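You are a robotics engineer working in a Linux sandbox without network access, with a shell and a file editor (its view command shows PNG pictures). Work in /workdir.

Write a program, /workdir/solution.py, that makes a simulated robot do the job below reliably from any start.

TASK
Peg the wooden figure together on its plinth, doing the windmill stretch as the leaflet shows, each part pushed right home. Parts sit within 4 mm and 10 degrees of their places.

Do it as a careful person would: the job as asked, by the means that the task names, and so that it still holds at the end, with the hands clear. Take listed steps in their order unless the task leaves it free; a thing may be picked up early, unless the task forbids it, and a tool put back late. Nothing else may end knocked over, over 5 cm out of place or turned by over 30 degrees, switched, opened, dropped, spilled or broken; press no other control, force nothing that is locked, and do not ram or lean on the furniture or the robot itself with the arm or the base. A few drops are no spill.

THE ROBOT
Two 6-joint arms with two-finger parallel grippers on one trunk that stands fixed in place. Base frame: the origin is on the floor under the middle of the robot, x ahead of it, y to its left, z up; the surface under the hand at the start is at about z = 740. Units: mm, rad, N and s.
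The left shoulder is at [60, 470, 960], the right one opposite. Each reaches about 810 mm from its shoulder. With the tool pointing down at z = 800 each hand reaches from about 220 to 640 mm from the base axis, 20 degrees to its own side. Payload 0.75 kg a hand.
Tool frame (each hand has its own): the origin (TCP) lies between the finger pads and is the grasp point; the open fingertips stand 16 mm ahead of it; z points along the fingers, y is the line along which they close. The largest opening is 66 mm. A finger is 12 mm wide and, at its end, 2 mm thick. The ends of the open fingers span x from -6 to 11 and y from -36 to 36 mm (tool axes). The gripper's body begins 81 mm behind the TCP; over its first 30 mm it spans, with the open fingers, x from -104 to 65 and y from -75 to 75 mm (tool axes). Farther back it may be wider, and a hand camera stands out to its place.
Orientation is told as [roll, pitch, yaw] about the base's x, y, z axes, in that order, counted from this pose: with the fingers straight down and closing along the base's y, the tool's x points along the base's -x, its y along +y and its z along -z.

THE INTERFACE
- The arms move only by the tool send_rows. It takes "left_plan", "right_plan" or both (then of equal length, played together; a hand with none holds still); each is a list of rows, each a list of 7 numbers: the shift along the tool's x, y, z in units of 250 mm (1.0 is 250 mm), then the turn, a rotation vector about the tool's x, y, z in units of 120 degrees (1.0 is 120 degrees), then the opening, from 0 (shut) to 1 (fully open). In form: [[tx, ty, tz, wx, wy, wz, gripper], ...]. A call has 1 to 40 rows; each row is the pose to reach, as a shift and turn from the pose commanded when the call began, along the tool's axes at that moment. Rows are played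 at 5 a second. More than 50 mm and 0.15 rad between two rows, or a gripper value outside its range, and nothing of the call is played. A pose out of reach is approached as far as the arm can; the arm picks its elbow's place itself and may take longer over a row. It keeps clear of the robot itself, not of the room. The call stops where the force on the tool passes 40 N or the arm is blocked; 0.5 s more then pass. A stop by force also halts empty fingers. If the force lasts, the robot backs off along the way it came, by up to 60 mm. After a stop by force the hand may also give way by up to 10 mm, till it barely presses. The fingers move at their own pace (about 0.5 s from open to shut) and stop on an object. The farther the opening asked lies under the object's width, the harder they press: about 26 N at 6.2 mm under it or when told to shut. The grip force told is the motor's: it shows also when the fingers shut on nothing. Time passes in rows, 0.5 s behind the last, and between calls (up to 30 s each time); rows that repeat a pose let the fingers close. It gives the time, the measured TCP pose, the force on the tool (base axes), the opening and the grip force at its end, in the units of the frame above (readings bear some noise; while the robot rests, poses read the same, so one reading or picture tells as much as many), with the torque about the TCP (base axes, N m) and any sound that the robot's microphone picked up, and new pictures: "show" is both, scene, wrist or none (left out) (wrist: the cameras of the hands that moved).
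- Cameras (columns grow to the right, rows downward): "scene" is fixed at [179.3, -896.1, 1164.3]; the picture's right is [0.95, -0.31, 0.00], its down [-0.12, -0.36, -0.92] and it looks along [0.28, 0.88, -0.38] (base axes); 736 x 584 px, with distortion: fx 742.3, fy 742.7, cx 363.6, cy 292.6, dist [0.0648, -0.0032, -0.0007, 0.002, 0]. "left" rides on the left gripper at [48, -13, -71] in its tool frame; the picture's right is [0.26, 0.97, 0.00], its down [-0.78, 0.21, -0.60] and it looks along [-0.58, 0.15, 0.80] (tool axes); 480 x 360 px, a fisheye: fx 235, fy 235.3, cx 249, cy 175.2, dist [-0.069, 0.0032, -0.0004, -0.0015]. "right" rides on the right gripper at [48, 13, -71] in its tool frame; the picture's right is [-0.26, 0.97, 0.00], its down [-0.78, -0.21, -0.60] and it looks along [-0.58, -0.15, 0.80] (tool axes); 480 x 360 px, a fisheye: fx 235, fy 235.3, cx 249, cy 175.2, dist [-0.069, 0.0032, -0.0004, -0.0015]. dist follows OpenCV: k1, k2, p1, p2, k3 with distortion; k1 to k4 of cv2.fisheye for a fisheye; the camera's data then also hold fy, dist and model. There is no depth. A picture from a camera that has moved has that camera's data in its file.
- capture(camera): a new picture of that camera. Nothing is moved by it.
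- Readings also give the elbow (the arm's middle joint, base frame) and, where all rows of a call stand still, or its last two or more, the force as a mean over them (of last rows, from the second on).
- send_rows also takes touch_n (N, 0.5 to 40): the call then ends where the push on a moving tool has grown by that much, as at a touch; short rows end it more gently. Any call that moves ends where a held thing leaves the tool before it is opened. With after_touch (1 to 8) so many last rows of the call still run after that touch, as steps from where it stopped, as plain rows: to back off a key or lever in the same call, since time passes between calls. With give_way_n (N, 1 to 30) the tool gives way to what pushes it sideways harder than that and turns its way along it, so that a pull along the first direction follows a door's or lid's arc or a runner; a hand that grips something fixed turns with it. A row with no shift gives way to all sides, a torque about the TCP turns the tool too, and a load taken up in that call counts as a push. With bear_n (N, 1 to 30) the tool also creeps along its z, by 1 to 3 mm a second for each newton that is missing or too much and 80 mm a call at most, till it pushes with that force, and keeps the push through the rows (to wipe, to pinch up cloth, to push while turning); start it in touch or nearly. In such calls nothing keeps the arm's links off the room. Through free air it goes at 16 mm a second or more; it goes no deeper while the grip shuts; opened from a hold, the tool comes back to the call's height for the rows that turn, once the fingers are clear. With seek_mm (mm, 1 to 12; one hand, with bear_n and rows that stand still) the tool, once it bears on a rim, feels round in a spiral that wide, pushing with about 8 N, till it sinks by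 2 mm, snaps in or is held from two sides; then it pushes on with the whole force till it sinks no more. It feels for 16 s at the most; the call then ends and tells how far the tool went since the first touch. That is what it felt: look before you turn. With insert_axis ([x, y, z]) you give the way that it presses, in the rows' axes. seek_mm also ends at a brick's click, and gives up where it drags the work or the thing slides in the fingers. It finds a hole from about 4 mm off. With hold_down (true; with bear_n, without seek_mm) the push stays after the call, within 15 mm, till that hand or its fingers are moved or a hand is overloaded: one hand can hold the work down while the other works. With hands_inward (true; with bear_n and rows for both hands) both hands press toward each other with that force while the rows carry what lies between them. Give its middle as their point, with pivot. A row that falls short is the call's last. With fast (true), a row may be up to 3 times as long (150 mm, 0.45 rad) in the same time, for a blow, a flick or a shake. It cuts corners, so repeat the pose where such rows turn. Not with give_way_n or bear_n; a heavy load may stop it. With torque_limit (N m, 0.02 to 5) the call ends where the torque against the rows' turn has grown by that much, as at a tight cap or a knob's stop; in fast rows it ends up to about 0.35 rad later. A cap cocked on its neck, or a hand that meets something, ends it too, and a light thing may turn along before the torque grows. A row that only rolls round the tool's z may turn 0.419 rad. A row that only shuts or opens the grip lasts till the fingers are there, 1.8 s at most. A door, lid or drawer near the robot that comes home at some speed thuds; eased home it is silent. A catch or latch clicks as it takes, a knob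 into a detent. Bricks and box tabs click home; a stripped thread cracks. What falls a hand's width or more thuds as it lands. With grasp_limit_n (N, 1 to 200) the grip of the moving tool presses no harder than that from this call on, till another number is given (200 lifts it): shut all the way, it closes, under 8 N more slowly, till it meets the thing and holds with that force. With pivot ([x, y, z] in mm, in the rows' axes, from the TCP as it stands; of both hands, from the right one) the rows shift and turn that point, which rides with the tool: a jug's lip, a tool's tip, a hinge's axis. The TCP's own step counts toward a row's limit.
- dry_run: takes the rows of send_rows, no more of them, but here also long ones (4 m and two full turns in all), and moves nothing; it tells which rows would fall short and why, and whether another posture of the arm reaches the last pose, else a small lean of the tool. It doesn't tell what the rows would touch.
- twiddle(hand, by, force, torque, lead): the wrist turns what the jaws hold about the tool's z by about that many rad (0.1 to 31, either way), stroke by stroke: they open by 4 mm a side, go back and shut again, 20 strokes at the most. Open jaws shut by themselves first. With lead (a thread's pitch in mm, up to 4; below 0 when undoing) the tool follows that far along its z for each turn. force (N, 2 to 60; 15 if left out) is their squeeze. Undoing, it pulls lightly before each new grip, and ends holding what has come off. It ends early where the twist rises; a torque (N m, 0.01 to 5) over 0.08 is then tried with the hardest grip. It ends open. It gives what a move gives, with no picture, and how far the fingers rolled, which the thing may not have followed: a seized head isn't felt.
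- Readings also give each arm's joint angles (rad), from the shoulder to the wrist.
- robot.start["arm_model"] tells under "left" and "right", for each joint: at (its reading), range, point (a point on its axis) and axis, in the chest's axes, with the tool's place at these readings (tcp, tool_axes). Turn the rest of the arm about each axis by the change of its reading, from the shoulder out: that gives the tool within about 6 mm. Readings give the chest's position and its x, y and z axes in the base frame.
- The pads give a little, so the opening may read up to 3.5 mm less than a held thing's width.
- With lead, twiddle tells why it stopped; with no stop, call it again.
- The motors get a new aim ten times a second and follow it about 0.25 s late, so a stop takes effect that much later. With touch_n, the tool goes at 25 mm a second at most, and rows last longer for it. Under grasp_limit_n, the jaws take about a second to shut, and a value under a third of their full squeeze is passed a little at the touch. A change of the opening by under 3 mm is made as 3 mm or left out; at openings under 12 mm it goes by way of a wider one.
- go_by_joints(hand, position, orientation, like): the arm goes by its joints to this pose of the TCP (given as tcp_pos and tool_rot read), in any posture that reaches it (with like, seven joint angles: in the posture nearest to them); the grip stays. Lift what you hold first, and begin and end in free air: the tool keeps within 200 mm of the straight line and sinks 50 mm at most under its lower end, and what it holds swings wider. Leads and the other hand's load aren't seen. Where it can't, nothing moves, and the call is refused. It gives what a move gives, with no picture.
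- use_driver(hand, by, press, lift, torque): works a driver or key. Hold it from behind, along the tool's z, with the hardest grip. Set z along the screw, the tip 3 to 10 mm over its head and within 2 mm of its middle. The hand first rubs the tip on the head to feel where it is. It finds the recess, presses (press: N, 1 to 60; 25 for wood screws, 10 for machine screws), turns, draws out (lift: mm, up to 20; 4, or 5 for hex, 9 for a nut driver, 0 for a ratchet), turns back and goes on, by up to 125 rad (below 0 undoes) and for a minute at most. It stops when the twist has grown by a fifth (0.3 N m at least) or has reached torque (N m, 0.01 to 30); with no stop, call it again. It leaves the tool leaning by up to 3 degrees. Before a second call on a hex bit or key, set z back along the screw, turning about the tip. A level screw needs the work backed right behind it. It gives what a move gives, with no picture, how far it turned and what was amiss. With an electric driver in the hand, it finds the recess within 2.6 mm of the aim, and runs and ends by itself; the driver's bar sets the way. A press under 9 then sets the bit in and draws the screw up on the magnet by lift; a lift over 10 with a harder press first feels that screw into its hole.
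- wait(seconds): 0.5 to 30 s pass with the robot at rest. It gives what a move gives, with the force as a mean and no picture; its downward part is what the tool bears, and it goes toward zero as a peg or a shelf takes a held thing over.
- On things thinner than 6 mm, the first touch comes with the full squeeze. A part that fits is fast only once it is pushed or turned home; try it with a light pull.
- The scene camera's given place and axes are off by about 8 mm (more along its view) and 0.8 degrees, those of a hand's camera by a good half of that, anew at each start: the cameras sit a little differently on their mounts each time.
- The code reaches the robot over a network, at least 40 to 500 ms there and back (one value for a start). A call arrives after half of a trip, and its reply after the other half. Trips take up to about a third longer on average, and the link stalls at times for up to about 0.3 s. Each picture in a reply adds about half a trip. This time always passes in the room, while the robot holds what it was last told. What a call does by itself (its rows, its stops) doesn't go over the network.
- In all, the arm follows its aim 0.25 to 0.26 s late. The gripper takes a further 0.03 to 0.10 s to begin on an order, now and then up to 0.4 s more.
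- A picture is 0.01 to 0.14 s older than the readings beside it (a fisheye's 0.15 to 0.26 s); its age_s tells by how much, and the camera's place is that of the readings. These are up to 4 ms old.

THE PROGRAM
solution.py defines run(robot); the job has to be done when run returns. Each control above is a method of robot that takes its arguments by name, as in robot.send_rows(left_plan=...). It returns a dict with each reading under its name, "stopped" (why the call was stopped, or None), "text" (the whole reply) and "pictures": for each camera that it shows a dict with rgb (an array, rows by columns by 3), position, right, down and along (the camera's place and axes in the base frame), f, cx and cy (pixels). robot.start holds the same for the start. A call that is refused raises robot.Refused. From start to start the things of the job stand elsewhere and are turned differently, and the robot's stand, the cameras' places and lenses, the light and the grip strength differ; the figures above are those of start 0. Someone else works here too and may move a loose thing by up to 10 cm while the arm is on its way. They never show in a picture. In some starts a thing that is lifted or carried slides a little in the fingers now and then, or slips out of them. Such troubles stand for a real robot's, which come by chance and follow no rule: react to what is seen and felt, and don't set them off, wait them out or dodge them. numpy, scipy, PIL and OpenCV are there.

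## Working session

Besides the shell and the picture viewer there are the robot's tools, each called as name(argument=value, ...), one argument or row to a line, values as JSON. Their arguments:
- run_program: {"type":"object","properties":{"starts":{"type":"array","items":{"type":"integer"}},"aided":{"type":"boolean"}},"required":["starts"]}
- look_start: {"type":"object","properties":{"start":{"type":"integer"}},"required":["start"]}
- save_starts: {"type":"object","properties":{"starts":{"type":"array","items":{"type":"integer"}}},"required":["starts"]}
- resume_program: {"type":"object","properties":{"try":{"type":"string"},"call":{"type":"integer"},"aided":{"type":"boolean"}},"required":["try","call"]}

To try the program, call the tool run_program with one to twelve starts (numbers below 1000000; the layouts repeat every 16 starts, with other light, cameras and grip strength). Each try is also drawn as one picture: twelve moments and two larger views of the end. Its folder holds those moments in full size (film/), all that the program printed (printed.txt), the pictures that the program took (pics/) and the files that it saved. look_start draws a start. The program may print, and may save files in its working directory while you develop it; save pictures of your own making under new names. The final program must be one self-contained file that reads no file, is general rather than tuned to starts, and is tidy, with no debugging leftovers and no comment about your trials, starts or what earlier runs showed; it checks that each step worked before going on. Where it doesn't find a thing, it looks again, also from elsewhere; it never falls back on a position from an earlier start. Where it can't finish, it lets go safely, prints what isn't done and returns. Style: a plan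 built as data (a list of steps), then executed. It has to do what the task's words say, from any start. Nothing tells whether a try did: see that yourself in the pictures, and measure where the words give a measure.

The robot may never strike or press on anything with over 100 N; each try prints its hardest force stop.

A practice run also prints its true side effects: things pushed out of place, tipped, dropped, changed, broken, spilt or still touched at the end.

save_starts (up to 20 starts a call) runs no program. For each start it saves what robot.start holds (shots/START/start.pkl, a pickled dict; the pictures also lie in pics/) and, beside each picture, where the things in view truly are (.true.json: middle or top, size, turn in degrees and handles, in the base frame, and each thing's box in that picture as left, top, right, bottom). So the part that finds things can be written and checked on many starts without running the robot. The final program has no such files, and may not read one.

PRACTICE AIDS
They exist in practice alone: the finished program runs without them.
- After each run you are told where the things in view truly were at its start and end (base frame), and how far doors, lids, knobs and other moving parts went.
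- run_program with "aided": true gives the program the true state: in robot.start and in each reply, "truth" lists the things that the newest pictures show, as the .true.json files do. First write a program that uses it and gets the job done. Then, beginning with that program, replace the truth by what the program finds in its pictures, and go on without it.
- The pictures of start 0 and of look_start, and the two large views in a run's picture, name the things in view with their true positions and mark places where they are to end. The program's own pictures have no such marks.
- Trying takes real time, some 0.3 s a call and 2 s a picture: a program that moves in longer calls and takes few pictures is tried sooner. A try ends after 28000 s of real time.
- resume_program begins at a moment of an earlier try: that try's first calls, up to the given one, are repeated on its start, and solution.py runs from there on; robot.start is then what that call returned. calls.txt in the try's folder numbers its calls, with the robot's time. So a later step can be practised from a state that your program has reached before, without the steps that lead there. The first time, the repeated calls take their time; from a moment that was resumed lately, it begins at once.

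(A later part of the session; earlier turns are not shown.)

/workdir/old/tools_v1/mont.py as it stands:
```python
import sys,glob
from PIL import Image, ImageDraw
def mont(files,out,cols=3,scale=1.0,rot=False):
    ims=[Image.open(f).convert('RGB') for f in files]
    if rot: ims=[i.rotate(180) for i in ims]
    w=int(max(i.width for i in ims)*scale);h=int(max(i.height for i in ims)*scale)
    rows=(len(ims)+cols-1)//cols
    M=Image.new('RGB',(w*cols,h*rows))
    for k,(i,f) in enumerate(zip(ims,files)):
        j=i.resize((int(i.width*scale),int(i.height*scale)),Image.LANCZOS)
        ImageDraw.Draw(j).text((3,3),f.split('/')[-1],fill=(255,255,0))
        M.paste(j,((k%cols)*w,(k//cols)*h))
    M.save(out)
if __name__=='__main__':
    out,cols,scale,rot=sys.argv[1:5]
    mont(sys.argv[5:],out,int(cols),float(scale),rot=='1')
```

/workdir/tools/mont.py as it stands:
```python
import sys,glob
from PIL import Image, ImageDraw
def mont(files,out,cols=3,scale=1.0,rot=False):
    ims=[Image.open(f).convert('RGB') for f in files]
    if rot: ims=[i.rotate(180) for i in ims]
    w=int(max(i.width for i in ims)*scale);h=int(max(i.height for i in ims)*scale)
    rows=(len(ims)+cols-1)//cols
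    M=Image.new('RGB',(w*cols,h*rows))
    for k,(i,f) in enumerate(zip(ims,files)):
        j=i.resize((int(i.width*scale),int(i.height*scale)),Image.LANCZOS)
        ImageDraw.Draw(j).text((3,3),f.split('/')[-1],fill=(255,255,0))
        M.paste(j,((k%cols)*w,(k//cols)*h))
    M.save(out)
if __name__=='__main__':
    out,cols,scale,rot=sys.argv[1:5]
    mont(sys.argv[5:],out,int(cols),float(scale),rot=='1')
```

```bash
cd /workdir; cat dev/find.py; cat dev/harness.py
```

```text
from holds import *

# ---------------------------------------------------------------- finding the board

BOARD_TOP = 749


def guess_board(views):
    """The rough frame of the kit board: a green oblong with the plinth's black mat on it, and how well it fits."""
    cell, height = 6, 18
    x, y = np.meshgrid(np.arange(-50, 1050, cell), np.arange(-800, 800, cell), indexing='ij')
    maps = []
    for colour, z in ((GREEN, 0), (BLACK, height)):
        points = np.dstack([x, y, np.full(x.shape, BOARD_TOP + z)])
        cells = [(view, view.cells(view.project(points))) for view in views]
        votes = sum((2 * view.chance(*at)[colour] - 1) * view.clear[at] for view, at in cells)
        maps.append((votes / np.maximum(1, sum(view.clear[at] for view, at in cells)) ** 0.5).astype(np.float32))
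    offsets = np.dstack(np.meshgrid(*[np.arange(-68, 69) * cell] * 2, indexing='ij'))
    best = -np.inf, None
    for yaw in np.radians(np.arange(-180, 180, 5)):
        local = offsets @ rot_z(yaw)[:2, :2]
        beyond = (np.abs(local - BOARD_MIDDLE) - BOARD_HALF).max(-1)
        mat, plinth = (np.abs(local) < (85, 65)).all(-1), (np.abs(local) < (100, 80)).all(-1)
        green = np.where(beyond < 0, 1 - 2.0 * plinth, -0.5 * (beyond < 45))
        fit = (cv2.filter2D(maps[0], -1, green, borderType=cv2.BORDER_CONSTANT)
               + cv2.filter2D(maps[1], -1, 2.0 * mat, borderType=cv2.BORDER_CONSTANT)) / (np.abs(green).sum() + 2 * mat.sum())
        at = np.unravel_index(np.argmax(fit), fit.shape)
        if fit[at] > best[0]:
            best = fit[at], frame([x[at], y[at], BOARD_TOP], rot_z(yaw))
    return best


# ---------------------------------------------------------------- finding the parts

STANDING = doubt([2.5, 2.5, 0.3], [0.004, 0.004, 0.08])
# How surely a part must have been seen: from afar, after one closer look, and after two.
SURE = (1.15, 1.0, 0.85)
SPECKS = {kind: SHAPES[kind].specks(64) for kind in HOLDS}
PAINTS = {kind: [colour for colour in TINTS if (colours == colour).mean() > 0.2] for kind, (_, _, colours) in SPECKS.items()}


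class Clues:
    """How much each pixel of some views speaks for a part of each colour, in percent, given the things that are known."""

    def __init__(self, world, views, known):
        self.views, self.maps = views, []
        for view in views:
            chance = view.chance()
            akin = np.tensordot(AKIN, chance, 1)
            gain, free = 2 * akin - 1, view.clear.astype(np.float32)
            for thing in known:
                if thing is world.board or not view.covers(thing):
                    continue
                inside = np.zeros_like(view.clear)
                hull = cv2.convexHull(np.rint(view.project(carry(thing.pose, SKINS[thing.kind]))).astype(np.int32))
                cv2.fillConvexPoly(inside, hull, 1)
                inside = cv2.dilate(inside, np.ones((3, 3))) > 0
                if thing is world.plinth:
                    own = chance[:, inside][[BLACK, BROWN, HAIR]].sum(0)
                    gain[:, inside] = np.where(gain[:, inside] > 0, gain[:, inside] * (1 - own), gain[:, inside])
                else:
                    free[inside] *= np.clip(1 - 1.3 * akin[:, inside][PAINTS[thing.kind] + [WOOD]].max(0), 0, 1)
            free *= 100
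            gain *= free
            self.maps.append((np.rint(gain, out=gain).astype(np.int8), np.rint(free).astype(np.int8)))

    def hint(self, kind, points):
        """How much the views agree that these points lie inside such a part."""
        votes = 0
        for view, (gain, _) in zip(self.views, self.maps):
            votes = votes + gain[PAINTS[kind]].max(0)[view.cells(view.project(points))] / 100
        return votes

    def fit(self, kind, poses):
        """For each pose, up to 1: how well the part's colours fill its outline and end there."""
        points, normals, colours = SPECKS[kind]
        points, normals = carry(poses, points), normals @ np.swapaxes(poses[:, :3, :3], 1, 2)
        total, seen = 0, 0.4
        for view, (gain, free) in zip(self.views, self.maps):
            eye = view.pose[:3, 3]
            pixel = np.linalg.norm(points[:, :1] - eye, axis=-1) / view.focal[0]
            facing = (unit(eye - points) * normals).sum(-1)
            share = np.where(facing > -0.1, 0.4 + facing, 0)
            share /= share.sum(1, keepdims=True)
            rim = np.maximum(0, 0.4 - np.abs(facing))
            inner = view.cells(view.project(points - normals * (0.5 + pixel)[..., None]))
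            outer = view.cells(view.project(points + normals * (2 + 1.5 * pixel)[..., None]))
            spill = (rim * np.maximum(gain[(colours, *outer)], 0)).sum(1) / (rim.sum(1) + 0.1)
            weight = np.minimum(1, 1.2 / pixel[:, 0]) / 100
            total = total + weight * ((share * gain[(colours, *inner)]).sum(1) - 0.8 * spill)
            seen = seen + weight * (share * free[inner]).sum(1)
        return total / seen


def grounded(kind, places):
    """The places, in the board's frame, raised or lowered till the part touches the table, the board or the plinth."""
    points = carry(places, SPECKS[kind][0])
    on_board = (np.abs(points[..., :2] - BOARD_MIDDLE) < BOARD_HALF).all(-1)
    on_plinth = (np.abs(points[..., :2]) < (88, 68)).all(-1)
    ground = np.where(on_plinth, 18, np.where(on_board, 0, -BOARD_THICKNESS))
    return shifted(places, (ground - points[..., 2]).max(1)[:, None] * UP)


def jostled(kind, poses, mm, rad, rng):
    """The poses, shifted and turned at random about the part's middle."""
    middles = carry(poses, SHAPES[kind].centre)
    R = Rotation.from_rotvec(rng.normal(size=middles.shape) * rad).as_matrix() @ poses[:, :3, :3]
    return frame(middles + rng.normal(size=middles.shape) * mm - R @ SHAPES[kind].centre, R)


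def distinct(kind, poses, fits, count, apart):
    """Indices of the best poses, no two of them alike."""
    marks = carry(poses, [(0, 0, 0), (0, 0, 50), (0, 0, 0) if kind in ROUND else (40, 0, 0)]).reshape(len(poses), -1)
    chosen, fits = [], fits.copy()
    while len(chosen) < count and np.isfinite(fits.max()):
        chosen.append(np.argmax(fits))
        fits[np.linalg.norm(marks - marks[chosen[-1]], axis=1) < apart] = -np.inf
    return chosen


def guess_places(world, clues, kind):
    """A few likely poses of such a part, standing or lying anywhere on or beside the board."""
    rng, shape, count = world.rng, SHAPES[kind], 3000
    postures = np.array([np.eye(3)] * 5 + [RESTS[kind][:3, :3], rot_x(np.pi)]
                        + [rot(angle) for rot in (rot_x, rot_y) for angle in (-np.pi / 2, np.pi / 2)])
    heights = np.array([-((shape.points - shape.centre) @ R[2]).min() for R in postures])
    spots = np.dstack(np.meshgrid(np.arange(-230, 310, 6), np.arange(-450, 451, 6), 0)) + heights[:, None, None, None] * UP
    points = carry(world.board.pose, spots.reshape(-1, 3))
    hints = np.where(points[:, 0] > STAND_FRONT + 30, clues.hint(kind, points), 0).reshape(spots.shape[:-1])
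    odds = np.maximum(hints, 0.01).astype(float) ** 3
    odds /= ndimage.gaussian_filter(odds.mean(0), 5) ** 0.6 + 0.01
    picked = np.unravel_index(rng.choice(odds.size, count, p=odds.ravel() / odds.sum()), odds.shape)
    R = rot_z(rng.uniform(0, 2 * np.pi, count)) @ postures[picked[0]]
    places = grounded(kind, frame(spots[picked] - R @ shape.centre, R))
    for keep, size in ((40, 1), (24, 0.7), (14, 0.5), (8, 0.35), (6, 0.25), (4, 0.15), (3, 0)):
        places = places[distinct(kind, places, clues.fit(kind, world.board.pose @ places), keep, 25)]
        if size:
            many = np.repeat(places, 500 // len(places), 0)
            rad = size * np.where(rng.random((len(many), 1)) < 0.5, (0, 0, 0.5), (0.3, 0.3, 0.3))
            places = np.concatenate([places, grounded(kind, jostled(kind, many, 6 * size, rad, rng))])
    return world.board.pose @ places


def trace_alone(views, kind, pose, deviations, known, reach=8):
    """Fits one part to the edges in views whose cameras are settled; gives its pose and the share of edges found."""
    belief, views = Belief(), [copy.copy(view) for view in views]
    for view in views:
        view.camera = Thing(belief, 'camera', view.pose, doubt(0.3, 0.001))
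    part = Thing(belief, kind, pose, deviations)
    traces = belief.absorb(views, [part], [*known, part], reach)
    return part.pose, sum(trace.matches() for trace in traces) / (sum(len(trace.points) for trace in traces) + 15)


def refit(world, views, part, near):
    """Seeks a part close to these poses, and, if held, swung or hanging; gives its pose and its share of edges."""
    known = [thing for thing in world.things if thing is not part]
    clues, poses = Clues(world, views, known), np.array(near)
    for size in (1, 0.6, 0.4, 0.25, 0.15):
        many = np.repeat(poses, 600 // len(poses), 0)
        poses = np.concatenate([poses, jostled(part.kind, many, 6 * size, 0.2 * size, world.rng)])
        poses = poses[distinct(part.kind, poses, clues.fit(part.kind, poses), 5, 6)]
    guesses = [*near, *poses]
    if isinstance(part.carrier, Arm):
        pivot, angles = carry(part.carrier.pose, TIP), np.arange(-2, 2, 0.05)
        rise = unit(pivot - part.middle)
        swung = part.carrier.pose @ frame(TIP, rot_y(angles)) @ frame(-TIP) @ part.place
        hanging = frame(pivot, rot_z(angles) @ turn(unit(np.cross(rise, UP)) * slant(rise))) @ frame(-pivot) @ part.pose
        for poses, count in ((swung, 6), (hanging, 3)):
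            guesses.extend(poses[distinct(part.kind, poses, clues.fit(part.kind, poses), count, 8)])
    return max([trace_alone(views, part.kind, guess, doubt(2.5, 0.06), known, 16) for guess in guesses], key=lambda found: found[1])


def find_part(world, views, kind, known):
    """The best pose for one more such part, how surely it was seen, and how far that pose may be off."""
    clues, found = Clues(world, views, known), []
    for guess in guess_places(world, clues, kind):
        pose, edges = trace_alone(views, kind, guess, doubt(3, 0.1), known)
        deviations, place = doubt(3, 0.08), inverse(world.board.pose) @ pose
        if place[2, 2] > 0.97 and abs(place[2, 3]) < 6:
            upright = frame(place[:3, 3] * (1, 1, 0), rot_z(np.arctan2(place[1, 0], place[0, 0])))
            standing_pose, standing_edges = trace_alone(views, kind, world.board.pose @ upright, STANDING, known)
            if standing_edges > 0.9 * edges:
                pose, edges, deviations = standing_pose, standing_edges, STANDING
        found.append((edges + clues.fit(kind, pose[None])[0], pose, deviations))
    return max(found, key=lambda each: each[0])


# ---------------------------------------------------------------- looking about


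def park(world, arm):
    """Takes the arm aside, to where it hides least of the board from the scene camera."""
    if arm.parked is None:
        spots = np.array([(x, arm.side * y, z) for x, y in ((290, 470), (280, 560), (240, 630), (280, 380)) for z in (1040, 1130)])
        postures = arm.joints_for(frame(spots, DOWN))
        centres, radii = arm.balls(postures, FULL_OPENING)
        eye = world.cameras['scene'].pose[:3, 3]
        targets = [(x, y, z) for x in (-100, 25, 150) for y in (-250, -100, 0, 100, 250) for z in (20, 20 + 200 * (y == 0))]
        rays, centres = unit(carry(world.board.pose, targets) - eye), centres[:, radii > 0] - eye
        hidden = (np.linalg.norm(np.cross(centres[:, :, None], rays), axis=-1) < radii[radii > 0, None]).any(1).sum(1)
        arm.parked = postures[np.argmin(hidden + 0.3 * np.arange(len(spots)) + 99 * (joint_margin(postures) < 0))]
    if way_length(arm.q, arm.parked) > 40:
        travel(world, arm, arm.parked)


def vantage(world, arm, target, earlier, far):
    """A posture from which the hand's camera sees the target from about this far, and from a new side."""
    heading, tilt, reach = (a.ravel() for a in np.meshgrid(np.radians(np.arange(0, 360, 15)), np.radians([15, 28, 40, 50]),
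                                                            np.array([0.85, 1, 1.2]) * far))
    ways = (rot_z(heading) @ rot_y(-tilt)) @ -UP
    R = rot_z(heading) @ rot_y(0.3 - tilt) @ DOWN
    eyes = target - ways * reach[:, None]
    postures = arm.joints_for(frame(eyes - R @ arm.camera.place[:3, 3], R))
    novelty = np.full(len(ways), 0.7)
    for eye in earlier:
        novelty = np.minimum(novelty, np.linalg.norm(ways - unit(target - eye), axis=1))
    costs = (way_length(arm.q, postures) / 4000 + np.abs(reach / far - 1) / 2 + np.abs(tilt - 0.6) / 3
             + np.abs(postures[:, [3, 5]]).sum(1) / 12 - novelty)
    usable = np.flatnonzero(joint_margin(postures) > 0.05)
    for i in usable[np.argsort(costs[usable])]:
        if room_of(world, arm, postures[i:i + 1])[0] >= ROOMY:
            return postures[i]
    return None


def look_over(world, arm, targets, far=360, earlier=()):
    """Views of each of these places from the hand's camera; the belief is corrected by what they show."""
    views = []
    arm.opening_asked = FULL_OPENING
    for target in targets:
        posture = vantage(world, arm, target, [view.pose[:3, 3] for view in [*earlier, *views]], far)
        if posture is not None:
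            travel(world, arm, posture)
            views += world.look(arm.hand, enough=0.8)
    return views


def look_at(world, target, far, earlier):
    """A view of the place from the nearer hand, and from another side than the earlier views."""
    arm = min(world.arms.values(), key=lambda each: np.linalg.norm(each.shoulder - target))
    park(world, world.other(arm))
    return look_over(world, arm, [target], far, earlier)


def locate(world, kind, views, sweeps):
    """Adds one more part of this kind to the world; looks closer at what may be one, and then at the sweeps."""
    sweeps, visited = list(sweeps), []
    while True:
        sure, pose, deviations = find_part(world, views, kind, standing(world))
        middle = carry(pose, SHAPES[kind].centre)
        visits = sum(np.linalg.norm(middle - place) < 50 for place in visited)
        if sure > SURE[min(visits, 2)]:
            return world.add(kind, world.board, pose, deviations)
        if sure > 0.6 and visits < 2 and len(visited) < 6:
            visited.append(middle)
            target, far = middle, 240
        elif sweeps:
            target, far = carry(world.board.pose, sweeps.pop(0)), 320
        else:
            return None
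        views[:] = views[-13:] + look_at(world, target, far, views)


SWEEPS = [(x, y, 20) for x in (-110, 130) for y in (-230, 0, 230)] + [(0, -380, 10), (0, 380, 10)]
# The parts of the kit, the large ones first, so that none is taken for a smaller one.
STOCK = ['trunk', 'hip block', 'pegged arm', 'wristband arm', 'thigh', 'thigh', 'shin', 'shin', 'head', 'shoe', 'shoe']


def missing(world):
    kinds = list(STOCK)
    for thing in world.things[2:]:
        kinds.remove(thing.kind)
    return kinds


def take_stock(world, views, near=None):
    """Finds the parts whose places are not known, looking near this point of the board first."""
    sweeps = SWEEPS if near is None else sorted(SWEEPS, key=lambda sweep: np.linalg.norm(sweep - near))
    for kind in missing(world):
        sure, pose, deviations = find_part(world, views, kind, standing(world))
        if sure > SURE[0]:
            world.add(kind, world.board, pose, deviations)
    for kind in missing(world):
        locate(world, kind, views, sweeps)


def find_board(world):
    """Finds the board and the plinth; where the first pictures do not show them, from other places."""
    pictures = world.robot.start['pictures']
    for y in (250, 450, 120, None):
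        views = [world.view(name, pictures.get(name)) for name in world.cameras]
        fit, pose = guess_board(views)
        world.board = world.add('board', None, pose, doubt([18, 18, 3], [1e-4, 1e-4, 0.05]))
        world.plinth = world.add('plinth', world.board, pose, doubt([2, 2, 0.1], [1e-4, 1e-4, 0.02]))
        world.absorb(views[-1:])
        if fit > 0.15 and world.seen(world.plinth)[0] > 0.33:
            return
        world.belief.retract()
        if y is None and fit > 0.3:
            return
        world.things, world.board, world.plinth = [], None, None
        if y is None:
            raise Trouble('the kit board is not to be seen')
        for arm in world.arms.values():
            world.glide(arm, frame([290, arm.side * y, 1080], DOWN), 30)
        pictures = {}


def follow_plinth(world):
    """Finds the plinth anew if the last look missed it; tells whether it, or the whole board, has been moved."""
    def missed():
        share, count = world.seen(world.plinth)
        return share < 0.35 and count > 40

    views = world.look('scene') if missed() else None
    return missed() and any(world.reconsider(views, thing.slots, doubt([40, 40, 0], [0, 0, 0.15]))
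                            for thing in (world.plinth, world.board))


def survey(world):
    """Looks the board over with every camera and finds the parts."""
    if world.board is None:
        for arm in world.arms.values():
            world.find_fingers(arm)
        find_board(world)
    views = []
    for arm in world.arms.values():
        park(world, world.other(arm))
        views += look_over(world, arm, carry(world.board.pose, [(x, arm.side * y, 20) for x, y in ((-30, 0), (-40, 190), (50, 190))]))
    park(world, arm)
    views += world.look('scene')
    for name, camera in world.cameras.items():
        world.greens[name] = np.median([view.green for view in views if view.camera is camera], 0)
    take_stock(world, views)
"""Development only: runs the built program with logging."""
import pickle, time, os, sys, traceback, numpy as np, cv2
import built as B
from built import *
KIND={'toy shoe':'shoe','figure shin':'shin','figure thigh':'thigh','hip block':'hip block','pegged arm':'pegged arm','figure trunk':'trunk','wristband arm':'wristband arm','figure head':'head','weighted plinth':'plinth'}
np.set_printoptions(precision=1,suppress=True,linewidth=200)
class Tap:
    def __init__(s,robot):
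        s._r=robot; s.start=robot.start; s.Refused=robot.Refused; s.log=[('start',{},robot.start)]; s.last=robot.start; s.f=open('notes.txt','w'); s.goal=None; s.truth=robot.start.get('truth',[]); s.time=0; s.views=[]; s.world=None
    def __getattr__(s,name):
        def call(**k):
            r=getattr(s._r,name)(**k); s.log.append((name,k,{**r,'pictures':{n:{**p,'rgb':None} for n,p in r.get('pictures',{}).items()}})); s.last=r; s.time=r.get('time',s.time)
            if r.get('truth'): s.truth=r['truth']
            if r.get('stopped'): s.say('   STOP',r['stopped'])
            if name=='send_rows':
                x=[l for l in r['text'].split('\n') if l and not l.startswith(('left','right','chest','time','stop'))]
                if x: s.say('   TEXT',x)
            return r
        return call
    def say(s,*a): print('[%d]'%(len(s.log)-1),*a,file=s.f,flush=True)
    def keep(s,v):
        with open('views.pkl','ab') as f: pickle.dump(v,f)
    def save(s):
        for _,_,r in s.log:
            for p in r.get('pictures',{}).values():
                p['rgb']=None
        import resource; s.say('PEAK MB',resource.getrusage(resource.RUSAGE_SELF).ru_maxrss//1024,'CPU',int(time.process_time()))
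        pickle.dump(s.log,open('log.pkl','wb'))
def truth_pose(t):
    k=KIND[t['name']]; R=rot_z(np.radians(t['yaw']+90))
    p=np.array(t['centre'])-R@(SHAPES[k].centre if k!='trunk' else [38,0,0]); p[2]=t['foot_top_z'][0]
    return frame(p,R)
def overlay(view,traces,s=2):
    im=cv2.resize(np.asarray(view.picture['rgb']),None,fx=s,fy=s,interpolation=cv2.INTER_CUBIC)
    edge=cv2.resize(view.clear,None,fx=s,fy=s,interpolation=cv2.INTER_NEAREST); im[cv2.morphologyEx(edge,cv2.MORPH_GRADIENT,np.ones((2,2)))>0]=(0,160,160)
    for t in traces:
        if t.view is not view or not len(t.points): continue
        ok=(np.abs(t.misses())<t.leeway)&(t.worth>.2)
        for u,g in zip(np.rint((view.project(carry(t.thing.pose,t.points))+.5)*s-.5).astype(int),ok):
            cv2.rectangle(im,(int(u[0]),int(u[1])),(int(u[0])+1,int(u[1])+1),(0,255,0) if g else (255,0,255),-1)
    return im
def rel(pose,seat):
    T=inverse(seat)@pose
    return np.r_[T[:3,3],np.degrees([T[0,2],T[1,2],np.arctan2(T[1,0],T[0,0])])]
def true_of(tap,part):
    c=[t for t in tap.truth if KIND.get(t['name'])==part.kind]
    if not c: return ''
    t=min(c,key=lambda t:np.linalg.norm(t['centre']-part.middle)); return 'true %s yaw%d tilt%d foot%d'%(np.array(t['centre']).astype(int),t['yaw']+90,t['tilt'],t['foot_top_z'][0])
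def wrap(owner,name,before=None,after=None):
    old=getattr(owner,name)
    def new(*a,**k):
        if before: before(*a,**k)
        r=old(*a,**k)
        if after: after(r,*a,**k)
        return r
    setattr(owner,name,new)
def instrument(tap):
    os.makedirs('ov',exist_ok=True); S=dict(part=None,goal=None,press=False)
    def state(): 
        p=S['part']
        if p is None: return ''
        s='%s mid%s'%(p.kind,p.middle)
        if S['goal']: s+=' rel%s'%rel(p.pose,S['goal']())
        elif not isinstance(p.carrier,Arm): s+=' tilt%.1f'%np.degrees(np.arccos(min(1,p.pose[2,2])))
        if isinstance(p.carrier,Arm): s+=' grip%s'%(gap(p.place,S['grip'])*[1,1,1,57,57,57])
        return s
    def absorbed(tr,self,views,*a,**k):
        if self is not tap.world.belief or S.get('quiet'): return
        for i,v in enumerate(views):
            if tap.world: tap.keep(dict(call=len(tap.log)-1,camera=[n for n,c in tap.world.cameras.items() if c is v.camera][0],picture={k:(x if k!='rgb' else cv2.imencode('.png',np.asarray(x))[1].tobytes()) for k,x in v.picture.items()},pose=v.pose,clear=np.packbits(v.clear),green=v.green,things=[(t.kind,t.pose) for t in tap.world.things]))
            cv2.imwrite('ov/%03d_%d.jpg'%(len(tap.log)-1,i),overlay(v,tr,2 if v.fisheye else 1)[...,::-1],[cv2.IMWRITE_JPEG_QUALITY,85])
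        m=' '.join('%d/%d'%(t.matches(),len(t.points)) for t in tr if t.thing is S['part'])
        bad=' '.join('%s:%d/%d'%(t.thing.kind[:6],t.matches(),len(t.points)) for t in tr if t.thing is not S['part'] and len(t.points)>30 and t.matches()<.3*len(t.points))
        tap.say('   look',m,state(),true_of(tap,S['part']) if S['part'] else '','BAD '+bad if bad else '')
    wrap(Belief,'absorb',after=absorbed)
    wrap(View,'__init__',after=lambda r,v,p,*a:setattr(v,'picture',p))
    wrap(World,'__init__',after=lambda r,w,*a:setattr(tap,'world',w))
    def taking(w,leg,*a):
        part=leg.part
        S.update(part=part,goal=None,grip=inverse(leg.spin@leg.hold.tool))
        tap.say('== take',part.kind,leg.arm.hand,'tilt',int(round(np.degrees(slant(-leg.hold.tool[:3,2])))),'flip'*int(leg.hold.risk in (2,6)),'at',tuple(int(x) for x in np.rint(carry(leg.hold.tool,[2,0,9]))),'t=%d'%tap.time,'->','seat' if leg.final else 'any' if leg.rest is None else leg.rest[:3,3])
    wrap(B,'shove',lambda w,p:(S.update(part=p.part,goal=None),tap.say('== SHOVE',p.part.kind,p.arm.hand,p.shift)))
    if os.path.exists('/workdir/dev/drops.txt'):
        odds=eval(open('/workdir/dev/drops.txt').read()); rng=np.random.default_rng(); old_travel=B.travel; done=[]
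        def travel(w,arm,goal):
            k=arm.held and arm.held.kind
            if k and k not in done and len(done)<odds['most'] and rng.random()<odds.get(k,odds['any']):
                done.append(k); P=subdivided(np.array([arm.q,*route(w,arm,goal)]),10,.04); w.move(arm,P[:max(1,int(len(P)*rng.uniform(.3,.92)**2))][::-3][::-1],26)
                tap.say('INJECT DROP',k,arm.held.middle); w.set_fingers(arm,66); w.set_fingers(arm,0); w.set_fingers(arm,0); raise Trouble('injected')
            old_travel(w,arm,goal)
        B.travel=travel
    wrap(B,'grasp',taking,lambda r,w,leg,*a:tap.say('   holds',leg.arm.opening,'grip',[x[2][leg.arm.hand+'_grip_force'] for x in tap.log[-3:] if x[0]=='send_rows']))
    wrap(B,'bring_over',lambda w,arm,goal,*a:(S.update(goal=goal),tap.say(' - bring')))
    wrap(B,'lower',lambda w,arm,*a,**k:S.update(free=arm.force),lambda r,w,arm,pose,h:tap.say('   LOWER',h,'-> %.1f'%r,mouth_from(arm.held,pose)[:2],'F',arm.force-S['free'],state()))
    wrap(World,'inch',lambda w,arm,goal,*a:S.update(q=arm.q),lambda r,w,arm,goal,*a:tap.say('   inch',gap(arm.pose,goal)*[1,1,1,57,57,57],'dq',(arm.q-S['q'])*1000,'ov%.1f'%overload(arm.q,arm.held and arm.held.kind)))
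    wrap(B,'push_home',after=lambda r,*a:tap.say('   PUSH',r))
    wrap(B,'put_away',lambda *a:tap.say('PUT AWAY'))
    wrap(Job,'judge',after=lambda r,j,v,s,g:(r is None or not is_home(s.kind,r,j.seat(s))) and tap.say('   judge',s.name,None if r is None else rel(r,j.seat(s))))
    wrap(B,'let_go',lambda *a:tap.say(' - let go'),lambda r,w,*a:tap.say('   plinth',rel(w.plinth.pose,w.board.pose),true_of(tap,w.plinth)))
    wrap(B,'find_part',after=lambda r,w,views,kind,*a:tap.say('   find',kind,'%.2f'%r[0],len(views),'views',carry(r[1],SHAPES[kind].centre),'tilt %.0f'%np.degrees(np.arccos(min(1,r[1][2,2]))),true_of(tap,Thing(None,kind,r[1]))))
    wrap(World,'reconsider',lambda w,v,*a:S.update(was=inverse(w.plinth.pose)@v[0].pose,quiet=True),lambda r,w,v,s,d:(S.update(quiet=False),r and tap.say('   RECONSIDER',len(d),gap(inverse(w.plinth.pose)@v[0].pose,S['was'])*[1,1,1,57,57,57],'%.2f %d'%w.seen(w.plinth),state())))
    wrap(B,'refit',after=lambda r,*a:tap.say('   REFIT %.2f'%r[1]))
    wrap(Job,'inspect',lambda j:tap.say('INSPECT'),lambda r,j:[tap.say('   built',s.name,rel(p.pose,j.seat(s))[:5],true_of(tap,p)) for s,p in j.built.items() if np.abs(rel(p.pose,j.seat(s))[:5]).max()>1.5])
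    wrap(B,'reseat',lambda *a:tap.say('RESEAT'))
    wrap(B,'watch_neck',after=lambda r,w,arm:tap.say('   neck',rel(arm.held.pose,r)[:5],'sway',(inverse(w.plinth.pose)@r-STEPS[-1].place)[:3,3]))
    wrap(Trouble,'__init__',lambda e,m:tap.say('TROUBLE',m))
    B.print=lambda *a:(tap.say(traceback.format_exc()) if sys.exc_info()[0] not in (None,Trouble) else 0, 'trouble' in a[0] or print(*a))
    wrap(Job,'check',lambda *a:S.update(part=None,goal=None))
    wrap(B,'plan_carry',lambda *a:S.update(t=time.process_time()),lambda r,w,part,*a:(r[0]>25 or time.process_time()-S['t']>5) and tap.say('   plan',part.kind,'%.0f'%r[0],len(r[1]),'legs','%.0fs'%(time.process_time()-S['t'])))
    return S
def named():
    N={('shape',k):v for k,v in SHAPES.items()}
    N.update({('step',i):s for i,s in enumerate(STEPS)})
    return N
def checkpoint(tap,job):
    N={id(v):k for k,v in named().items()}; N[id(tap)]=('tap',)
    job.world.traces=[]
    with open('ck_%03d.pkl'%(len(tap.log)-1+tap.first),'wb') as f:
        p=pickle.Pickler(f); p.persistent_id=lambda o:N.get(id(o)); p.dump(job)
def restore(tap,path):
    N=named(); N['tap',]=tap
    u=pickle.Unpickler(open(path,'rb')); u.persistent_load=lambda k:N[k]; job=u.load(); tap.world=job.world
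    return job
def run_logged(robot):
    tap=Tap(robot); instrument(tap); tap.first=0
    wrap(Job,'check',lambda job,*a:checkpoint(tap,job))
    try:
        if os.path.exists('/workdir/dev/raw.py'): exec(open('/workdir/dev/raw.py').read(),dict(vars(B),tap=tap))
        elif robot.start.get('time',1)>0 and os.path.exists('/workdir/dev/resume.txt'):
            path=open('/workdir/dev/resume.txt').read().strip(); n=int(path[-7:-4]); tap.log+=[('skip',{},{})]*n
            job=restore(tap,path); hook='/workdir/dev/hook.py'
            if os.path.exists(hook): exec(open(hook).read(),dict(vars(B),**dict(B=B,os=os,true_of=true_of,rel=rel,job=job,world=job.world,tap=tap)))
            else: B.survey=lambda w:0; job.work(); print([s.name for s in job.undone()])
        elif os.path.exists('/workdir/dev/hook.py'):
            world=World(tap); job=Job(world); survey(world); exec(open('/workdir/dev/hook.py').read(),dict(vars(B),**dict(B=B,os=os,true_of=true_of,rel=rel,job=job,world=world,tap=tap)))
        else: B.run(tap)
    except Exception: tap.say(traceback.format_exc()); print('FAILED')
    finally: tap.save()

def load_views(path):
    out=[]
    with open(path,'rb') as f:
        while f.peek(1):
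            v=pickle.load(f); out+=v if isinstance(v,list) else [v]
    return out
```

```bash
cd /workdir; awk -v a=670 -v b=980 '{n=substr($1,2)+0} n>=a&&n<=b' runs/044_start140/notes.txt | grep -E "neck|bring|let go|holds|built|INSPECT" | cut -c1-100 | awk 'NR<=100'; for d in runs/044_*; do echo $d $(grep -c " neck " $d/notes.txt) $(grep "take head" $d/notes.txt | tail -1 | cut -c1-60); done
```

```text
[680]    holds 41.1 grip [31.7, 32.2]
[685]  - bring
[691]    neck [-2.2  0.7 27.8  0.1  0.2] sway [ 0.2 -0.2 -0.3]
[694]    neck [ 2.2 -1.4 22.  -0.3  1. ] sway [ 0.2 -0.2 -0.3]
[697]    neck [-3.4  2.1 21.3 -0.1  0.4] sway [ 0.1 -0.3 -0.4]
[700]    neck [ 4.   0.  21.4 -0.4  0.4] sway [-0.1 -0.3 -0.5]
[703]    neck [-4.4  0.8 23.   0.2  0.9] sway [ 0.1 -0.5 -0.5]
[706]    neck [ 3.6 -1.7 23.1 -0.5  1.3] sway [ 0.3 -0.3 -0.5]
[709]    neck [ 0.3  0.8 21.6 -0.3  0.7] sway [ 0.2 -0.2 -0.5]
[712]    neck [-0.4 -0.2 22.2 -0.1  1.1] sway [ 0.2 -0.3 -0.6]
[715]    neck [-1.2  0.2 18.4 -0.   1.2] sway [ 0.3 -0.3 -0.6]
[718]    neck [ 0.7  0.  14.8 -0.1  1.2] sway [ 0.3 -0.3 -0.5]
[721]    neck [ 0.4  0.5 11.3 -0.3  1.5] sway [ 0.2 -0.  -0.6]
[724]    neck [-1.3 -0.3  9.5 -0.3  2.1] sway [ 0.2 -0.  -0.5]
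[727]    neck [-0.8 -0.9  8.7  0.3  2.9] sway [ 3.9 -0.4 -0.2]
[730]    neck [-0.6 -0.2  8.5 -0.5  3. ] sway [ 6.9 -0.   0.1]
[733]    neck [-1.3 -0.1  8.1 -0.5  3.2] sway [6.8 1.3 0.1]
[736]    neck [-1.3 -1.5  7.6  0.3  0.4] sway [ 7.1 -0.9  0.3]
[739]    neck [-1.1 -0.9  7.9 -0.3 -0.4] sway [6.9 1.3 0.4]
[742]    neck [-1.1 -1.2  7.6 -0.9  0.3] sway [6.8 0.3 0.4]
[745]    neck [-1.3 -1.4  7.5  0.6  0.4] sway [ 6.  -0.4  0.5]
[748]    neck [-1.3 -1.   7.5 -0.5  0.1] sway [7.1 1.5 0.5]
[751]    neck [-2.2 -1.6  7.2  0.1  0.5] sway [6.1 0.7 0.5]
[754]    neck [-1.2 -1.5  7.   0.5  0.4] sway [7.7 1.3 0.7]
[757]    neck [-1.9 -1.2  7.3  0.   0.2] sway [8.3 2.2 0.6]
[760]    neck [-1.9 -1.8  7.   1.   0.6] sway [6.1 0.7 0.5]
[763]    neck [-0.8 -1.6  6.7  0.6  0.4] sway [6.4 0.7 0.6]
[766]    neck [-2.3 -1.2  6.6  0.2  1. ] sway [7.5 1.3 0.5]
[769]    neck [-1.8 -1.8  6.5  1.6  0.8] sway [7.2 2.1 0.5]
[772]    neck [-1.4 -1.8  6.4  0.6  0.7] sway [6.8 2.1 0.6]
[775]    neck [-3.7 -4.   8.2  0.7  2.2] sway [7.3 1.3 0.6]
[778]    neck [-0.5 -0.6  6.2  1.2 -0.1] sway [5.4 2.9 0.5]
[780]    neck [-0.4 -0.6  5.9  1.  -0. ] sway [5.2 2.8 0.4]
[783]    neck [ 0.3 -0.2  5.9 -3.5 -2.4] sway [2.9 1.7 0.3]
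[786]    neck [ 0.2  0.   5.7  0.1 -2.5] sway [0.2 1.2 0. ]
[789]    neck [-0.5  0.3  5.8 -0.6 -2.8] sway [-1.4  0.9 -0.2]
[792]    neck [-0.  -0.8 12.1 -0.2 -2.7] sway [-0.4 -0.7 -0.1]
[795]    neck [-3.  -0.2 11.7  0.1  0.3] sway [-3.8  0.2 -0.3]
[798]    neck [-0.8  0.4 19.  -0.1  0.1] sway [-0.3  0.  -0.3]
[801]    neck [ 0.4 -0.4 22.5 -0.1 -0.3] sway [-0.1  0.1 -0.3]
[804]    neck [-7.8  1.2 26.6 -0.2 -0.1] sway [ 0.1 -0.3 -0.3]
[807]    neck [ 2.9 -2.2 22.2 -0.2  0.6] sway [-0.  -0.1 -0.4]
[810]    neck [-0.3  1.7 21.5 -0.6 -0.4] sway [-0.1 -0.2 -0.4]
[813]    neck [-1.2 -0.4 22.7 -0.1  0.4] sway [ 0.  -0.2 -0.4]
[816]    neck [ 4.2 -0.8 21.6 -0.7 -0. ] sway [-0.  -0.1 -0.4]
[819]    neck [-3.4  0.9 22.9  0.   0.3] sway [-0.1 -0.3 -0.4]
[822]    neck [ 3.9 -1.8 22.8 -0.3  0.2] sway [-0.1 -0.2 -0.5]
[825]    neck [-3.4  1.6 21.5 -0.4 -0. ] sway [-0.1 -0.3 -0.5]
[828]    neck [ 2.7 -1.  19.8 -0.6  0.4] sway [ 0.3 -0.2 -0.5]
[831]    neck [-0.9 -0.6 17.3 -0.1  0.5] sway [ 1.6  0.2 -0.4]
[834]    neck [-1.3 -0.1 11.4 -0.5  0.3] sway [ 0.7  1.4 -0.5]
[837]    neck [ 0.8 -1.  11.1 -0.1  0.7] sway [ 3.3  0.4 -0.1]
[840]    neck [-1.2 -0.7 10.5 -0.6  1.1] sway [6.  0.3 0.2]
[843]    neck [-1.3 -0.8 10.2 -0.6  0.9] sway [7.4 0.3 0.4]
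[846]    neck [-1.9 -1.4  9.6 -0.7  1.4] sway [6.4 0.  0.4]
[849]    neck [-1.6 -1.   9.5 -0.5  1. ] sway [5.9 0.4 0.4]
[852]    neck [-2.1 -1.2  9.2 -0.4  1.1] sway [6.1 0.6 0.5]
[855]    neck [-1.9 -1.   9.3 -0.   0.6] sway [7.4 1.  0.6]
[858]    neck [-1.7 -0.6  9.2 -1.2  0.5] sway [9.1 2.  0.7]
[861]    neck [-2.2 -1.9  9.2 -0.1  0.6] sway [6.3 0.7 0.7]
[864]    neck [-2.  -1.4  9.2 -0.   0.8] sway [7.  1.1 0.7]
[867]    neck [-1.7 -0.9  9.2 -1.   0.2] sway [8.1 1.5 0.8]
[870]    neck [-1.8 -2.1  9.2 -0.2  1. ] sway [6.8 0.3 0.7]
[873]    neck [-1.4 -0.6  9.3 -0.7  0.1] sway [7.5 1.7 0.8]
[876]    neck [-4.1 -2.4  8.1 -0.3  1.2] sway [6.  0.7 0.8]
[879]    neck [-2.7 -2.   8.7 -0.1  1.2] sway [6.6 0.9 0.8]
[882]    neck [-1.8 -0.9  9.1 -0.2  0.2] sway [8.4 1.9 0.9]
[885]    neck [-1.8 -1.3  9.1 -1.   0.8] sway [7.5 1.8 0.9]
[888]    neck [-2.5 -2.6  8.8 -0.4  1.1] sway [6.  0.5 0.8]
[891]    neck [-2.4 -1.7  8.9 -0.3  1.2] sway [6.7 1.2 0.8]
[893]    neck [-2.3 -1.7  8.9 -0.3  1.3] sway [6.8 1.2 0.8]
[896]    neck [-1.4 -0.3  9.4 -0.7 -0.1] sway [4.7 2.5 0.7]
[899]    neck [-1.4 -1.   9.4 -0.6 -0.1] sway [1.8 2.7 0.6]
[902]    neck [-0.1 -0.8 10.1 -0.8 -0.9] sway [-1.2  2.2  0.9]
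[905]    neck [-1.3 -1.6  9.9 -0.5 -0.1] sway [-5.1  1.2  0.8]
[908]    neck [-0.5 -1.  10.3 -0.6 -0.7] sway [-6.5  1.4  1.1]
[911]    neck [-2.6 -0.9 16.7 -1.1 -0.7] sway [-1.1  0.7  0.8]
[914]    neck [ 0.9 -2.1 21.2 -1.  -0.6] sway [-0.4  0.4  0.6]
[917]    neck [ 0.8 -0.5 23.4 -0.6 -1.5] sway [-0.2  0.1  0.4]
[920]    neck [-10.1   2.   26.   -0.3  -0.7] sway [-0.2 -0.1  0.2]
[923]    neck [ 5.  -1.9 22.7 -0.7 -0.8] sway [-0.2  0.1  0.1]
[926]    neck [-2.4  1.7 22.2 -3.7 -2.8] sway [-0.3 -0.1  0. ]
[929]    neck [ 2.2 -0.1 21.9 -0.7 -1.5] sway [-0.3 -0.  -0.1]
[932]    neck [ 1.1 -0.4 22.3 -0.1 -1.1] sway [-0.4 -0.1 -0.2]
[935]    neck [-0.5  0.1 21.8 -0.3 -0.9] sway [-0.4  0.1 -0.2]
[937]    neck [-0.4  0.4 21.8 -0.4 -0.9] sway [-0.4 -0.1 -0.2]
[940]    neck [-1.   1.7 18.5 -0.1 -0.6] sway [-0.2 -0.  -0.3]
[943]    neck [-0.5 -1.1 16.9 -0.7  0.7] sway [ 0.9 -1.3 -0.1]
[946]    neck [ 1.4  0.  15.2 -0.9  0.6] sway [ 3.  -0.6  0.3]
[949]    neck [-0.   0.7  7.8 -0.7  0.6] sway [0.6 0.5 0. ]
[952]    neck [-0.8 -1.3  5.7 -1.4  2. ] sway [ 1.3 -0.2  0. ]
[955]    neck [ 2.6 -0.8  5.9 -2.2  0.6] sway [ 5.5 -0.3  0.3]
[958]    neck [-0.2  0.6  0.3 -1.4  1.2] sway [1.4 1.2 0.1]
[958]  - let go
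[963] INSPECT
runs/044_start128 11 [543] == take head right tilt 30 at (2, 0, 23) t=850 -> sea
runs/044_start129 14 [562] == take head right tilt 30 at (2, 0, 23) t=771 -> sea
runs/044_start131 9 [577] == take head right tilt 30 at (2, 0, 23) t=966 -> sea
runs/044_start133 11 [569] == take head left tilt 30 at (2, 0, 23) t=1003 -> sea
runs/044_start134 16 [732] == take head right tilt 30 at (2, 0, 23) t=1138 -> se
runs/044_start135 11 [666] == take head right tilt 30 at (2, 0, 23) t=1001 -> se
runs/044_start137 13 [705] == take head right tilt 30 at (2, 0, 23) t=984 -> sea
runs/044_start139 11 [541] == take head right tilt 30 at (2, 0, 23) t=1081 -> se
runs/044_start140 91 [670] == take head left tilt 30 at (2, 0, 23) t=1167 -> sea
runs/044_start142 14 [621] == take head left tilt 45 at (3, 0, 23) t=953 -> seat
```

```bash
cd /workdir; awk -v a=685 -v b=790 '{n=substr($1,2)+0} n>=a&&n<=b' runs/044_start140/notes.txt | grep -vE "look" | cut -c1-120; python3 tools/mont.py view/m.png 2 1.0 0 runs/044_start140/ov/724_0.jpg runs/044_start140/ov/724_1.jpg runs/044_start140/ov/748_0.jpg runs/044_start140/ov/748_1.jpg
```

```text
[685]  - bring
[691]    neck [-2.2  0.7 27.8  0.1  0.2] sway [ 0.2 -0.2 -0.3]
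[692]    inch [ 0.6 -1.   2.2 -0.4 -0.  -0.7] dq [ 13.    0.3  -7.8   1.8 -18.1  18. ] ov0.0
[694]    neck [ 2.2 -1.4 22.  -0.3  1. ] sway [ 0.2 -0.2 -0.3]
[695]    inch [ 0.   2.  -3.5 -0.3  0.2 -0.2] dq [ -0.3   0.5  16.2   5.2  -0.8 -21. ] ov0.0
[697]    neck [-3.4  2.1 21.3 -0.1  0.4] sway [ 0.1 -0.3 -0.4]
[698]    inch [ 1.1  0.3  3.6 -0.4 -0.1 -0.2] dq [  0.2  -0.3 -20.6  -5.1  10.4  17. ] ov0.0
[700]    neck [ 4.   0.  21.4 -0.4  0.4] sway [-0.1 -0.3 -0.5]
[701]    inch [-1.5  0.7 -3.9 -0.3  0.4 -0.5] dq [ -1.8   0.6  19.5  -1.8 -14.8 -10. ] ov0.0
[703]    neck [-4.4  0.8 23.   0.2  0.9] sway [ 0.1 -0.5 -0.5]
[704]    inch [-0.2 -1.1  3.6 -0.  -0.3 -1. ] dq [  0.2  -0.9 -18.8   1.7   8.4  23. ] ov0.0
[706]    neck [ 3.6 -1.7 23.1 -0.5  1.3] sway [ 0.3 -0.3 -0.5]
[707]    inch [ 0.3  0.9  0.1 -0.6 -0.  -0.1] dq [  1.4   0.1  11.6   5.3  -2.2 -28. ] ov0.0
[709]    neck [ 0.3  0.8 21.6 -0.3  0.7] sway [ 0.2 -0.2 -0.5]
[710]    inch [-0.2  0.1 -0.2 -0.2  0.1 -0.7] dq [ 0.2 -0.  -1.6 -7.1 -3.6 15. ] ov0.0
[712]    neck [-0.4 -0.2 22.2 -0.1  1.1] sway [ 0.2 -0.3 -0.6]
[713]    inch [-0.3  0.5 -1.  -0.5  0.2 -0.7] dq [  7.7   0.4   5.7   4.6 -13.9  -8. ] ov0.0
[715]    neck [-1.2  0.2 18.4 -0.   1.2] sway [ 0.3 -0.3 -0.6]
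[716]    inch [-0.3  0.4  1.1 -0.6  0.4 -1. ] dq [ 9.  -0.9 -5.2 -8.9 -8.8 15. ] ov0.0
[718]    neck [ 0.7  0.  14.8 -0.1  1.2] sway [ 0.3 -0.3 -0.5]
[719]    inch [-0.5  1.4  0.4 -0.1 -0.1 -1.2] dq [ 6.8 -0.1  4.3  2.2 -8.5 11. ] ov0.0
[721]    neck [ 0.4  0.5 11.3 -0.3  1.5] sway [ 0.2 -0.  -0.6]
[722]    inch [-2.3  0.7 -0.9 -1.1  0.2 -1.2] dq [  4.9  -0.2   7.2   2.  -17.8 -16. ] ov0.0
[724]    neck [-1.3 -0.3  9.5 -0.3  2.1] sway [ 0.2 -0.  -0.5]
[725]    inch [ 0.5  0.2  0.5 -1.6  0.6 -2. ] dq [ 13.2  -0.7  -7.8 -21.2 -16.4  21. ] ov0.0
[727]    neck [-0.8 -0.9  8.7  0.3  2.9] sway [ 3.9 -0.4 -0.2]
[728]    inch [-0.   1.3  0.1 -1.7 -0.2 -2.2] dq [  3.    0.9   6.   21.3  -4.3 -16. ] ov0.0
[730]    neck [-0.6 -0.2  8.5 -0.5  3. ] sway [ 6.9 -0.   0.1]
[731]    inch [ 0.3  2.3  1.1 -0.9 -0.1 -2.8] dq [ 1.2 -1.1  1.6 -6.7  4.6 19. ] ov0.0
[733]    neck [-1.3 -0.1  8.1 -0.5  3.2] sway [6.8 1.3 0.1]
[734]    inch [ 0.5 -1.1  1.  -0.4  0.6  0.1] dq [ -8.   49.6 -98.5 -38.2  81.8  18. ] ov0.0
[736]    neck [-1.3 -1.5  7.6  0.3  0.4] sway [ 7.1 -0.9  0.3]
[737]    inch [-0.4 -0.5  0.2  0.1 -0.1  0.7] dq [ -4.8   0.9   3.9  16.8  17.4 -14. ] ov0.0
[739]    neck [-1.1 -0.9  7.9 -0.3 -0.4] sway [6.9 1.3 0.4]
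[740]    inch [ 0.3 -0.7  1.9  0.2 -0.9  0. ] dq [ -1.9   0.4   8.2  19.2 -10.8  -9. ] ov0.0
[742]    neck [-1.1 -1.2  7.6 -0.9  0.3] sway [6.8 0.3 0.4]
[743]    inch [-1.1 -0.7  0.  -0.1  0.7  0. ] dq [  5.   -1.6 -12.6 -38.   -0.8  23. ] ov0.0
[745]    neck [-1.3 -1.4  7.5  0.6  0.4] sway [ 6.  -0.4  0.5]
[746]    inch [ 0.3 -0.9  1.1  0.4 -0.4  0.3] dq [ -2.7   0.8  10.3  28.2   5.9 -18. ] ov0.0
[748]    neck [-1.3 -1.   7.5 -0.5  0.1] sway [7.1 1.5 0.5]
[749]    inch [-0.7  0.7  0.5 -0.3 -0.1  0. ] dq [ -0.1  -2.1   7.2   0.9 -13.8 -12. ] ov0.0
[751]    neck [-2.2 -1.6  7.2  0.1  0.5] sway [6.1 0.7 0.5]
[752]    inch [ 0.8 -0.5 -0.2 -0.1  0.4 -0.1] dq [  7.   -1.2 -10.2 -22.    2.5  23. ] ov0.0
[754]    neck [-1.2 -1.5  7.   0.5  0.4] sway [7.7 1.3 0.7]
[755]    inch [ 1.1  0.5  1.7  0.1 -0.6  0. ] dq [ -4.    0.5  13.4  29.   -0.8 -23. ] ov0.0
[757]    neck [-1.9 -1.2  7.3  0.   0.2] sway [8.3 2.2 0.6]
[758]    inch [-0.7  1.  -0.4 -0.3  0.2 -0.3] dq [  0.   -1.   -5.  -17.2  -5.8   9. ] ov0.0
[760]    neck [-1.9 -1.8  7.   1.   0.6] sway [6.1 0.7 0.5]
[761]    inch [-0.3 -2.3  0.8 -0.6  0.1 -0. ] dq [ 0.6 -0.2 -1.7  2.3  1.6 -7. ] ov0.0
[763]    neck [-0.8 -1.6  6.7  0.6  0.4] sway [6.4 0.7 0.6]
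[764]    inch [ 0.7  1.7  1.2  0.2 -0.6 -0.7] dq [ 0.  -2.3 17.7 21.8 -9.8 -3. ] ov0.0
[766]    neck [-2.3 -1.2  6.6  0.2  1. ] sway [7.5 1.3 0.5]
[767]    inch [ 0.   1.3 -1.4  0.   0.8 -0.3] dq [  5.   -0.5 -14.9 -35.7   6.5  19. ] ov0.0
[769]    neck [-1.8 -1.8  6.5  1.6  0.8] sway [7.2 2.1 0.5]
[770]    inch [ 0.  -1.3  1.9 -0.5 -0.2 -0.1] dq [ -5.1  -0.2  11.6  30.8  -3.5 -35. ] ov0.0
[772]    neck [-1.4 -1.8  6.4  0.6  0.7] sway [6.8 2.1 0.6]
[773]    inch [-1.7  0.3 -1.1 -0.2 -0.2 -1.4] dq [ -0.5  -1.    8.7   1.7 -21.   12. ] ov0.0
[775]    neck [-3.7 -4.   8.2  0.7  2.2] sway [7.3 1.3 0.6]
[776]    inch [ 0.3  1.  -0.3 -0.2  0.6  0.4] dq [  1.5  -0.5 -18.  -25.6  36.5   4. ] ov0.0
[778]    neck [-0.5 -0.6  6.2  1.2 -0.1] sway [5.4 2.9 0.5]
[780]    neck [-0.4 -0.6  5.9  1.  -0. ] sway [5.2 2.8 0.4]
[781]    inch [ 1.8  0.8  0.1 -0.2 -0.5  0.4] dq [ -9.8   1.5  12.1  36.   -1.6 -35. ] ov0.0
[783]    neck [ 0.3 -0.2  5.9 -3.5 -2.4] sway [2.9 1.7 0.3]
[784]    inch [ 1.3 -0.3 -1.   1.6  0.5  2.2] dq [  11.8   -0.8  -42.8 -110.4   19.4  101. ] ov0.0
[786]    neck [ 0.2  0.   5.7  0.1 -2.5] sway [0.2 1.2 0. ]
[787]    inch [ 2.5 -1.2 -0.8  2.  -0.4  2.4] dq [ -5.5   1.4   5.9  14.2   1.4 -11. ] ov0.0
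[789]    neck [-0.5  0.3  5.8 -0.6 -2.8] sway [-1.4  0.9 -0.2]
[790]    inch [-1.3 -2.   0.2  1.8  0.1  2.6] dq [ -6.9  -0.6 -12.2 -18.9   7.1   7. ] ov0.0
```

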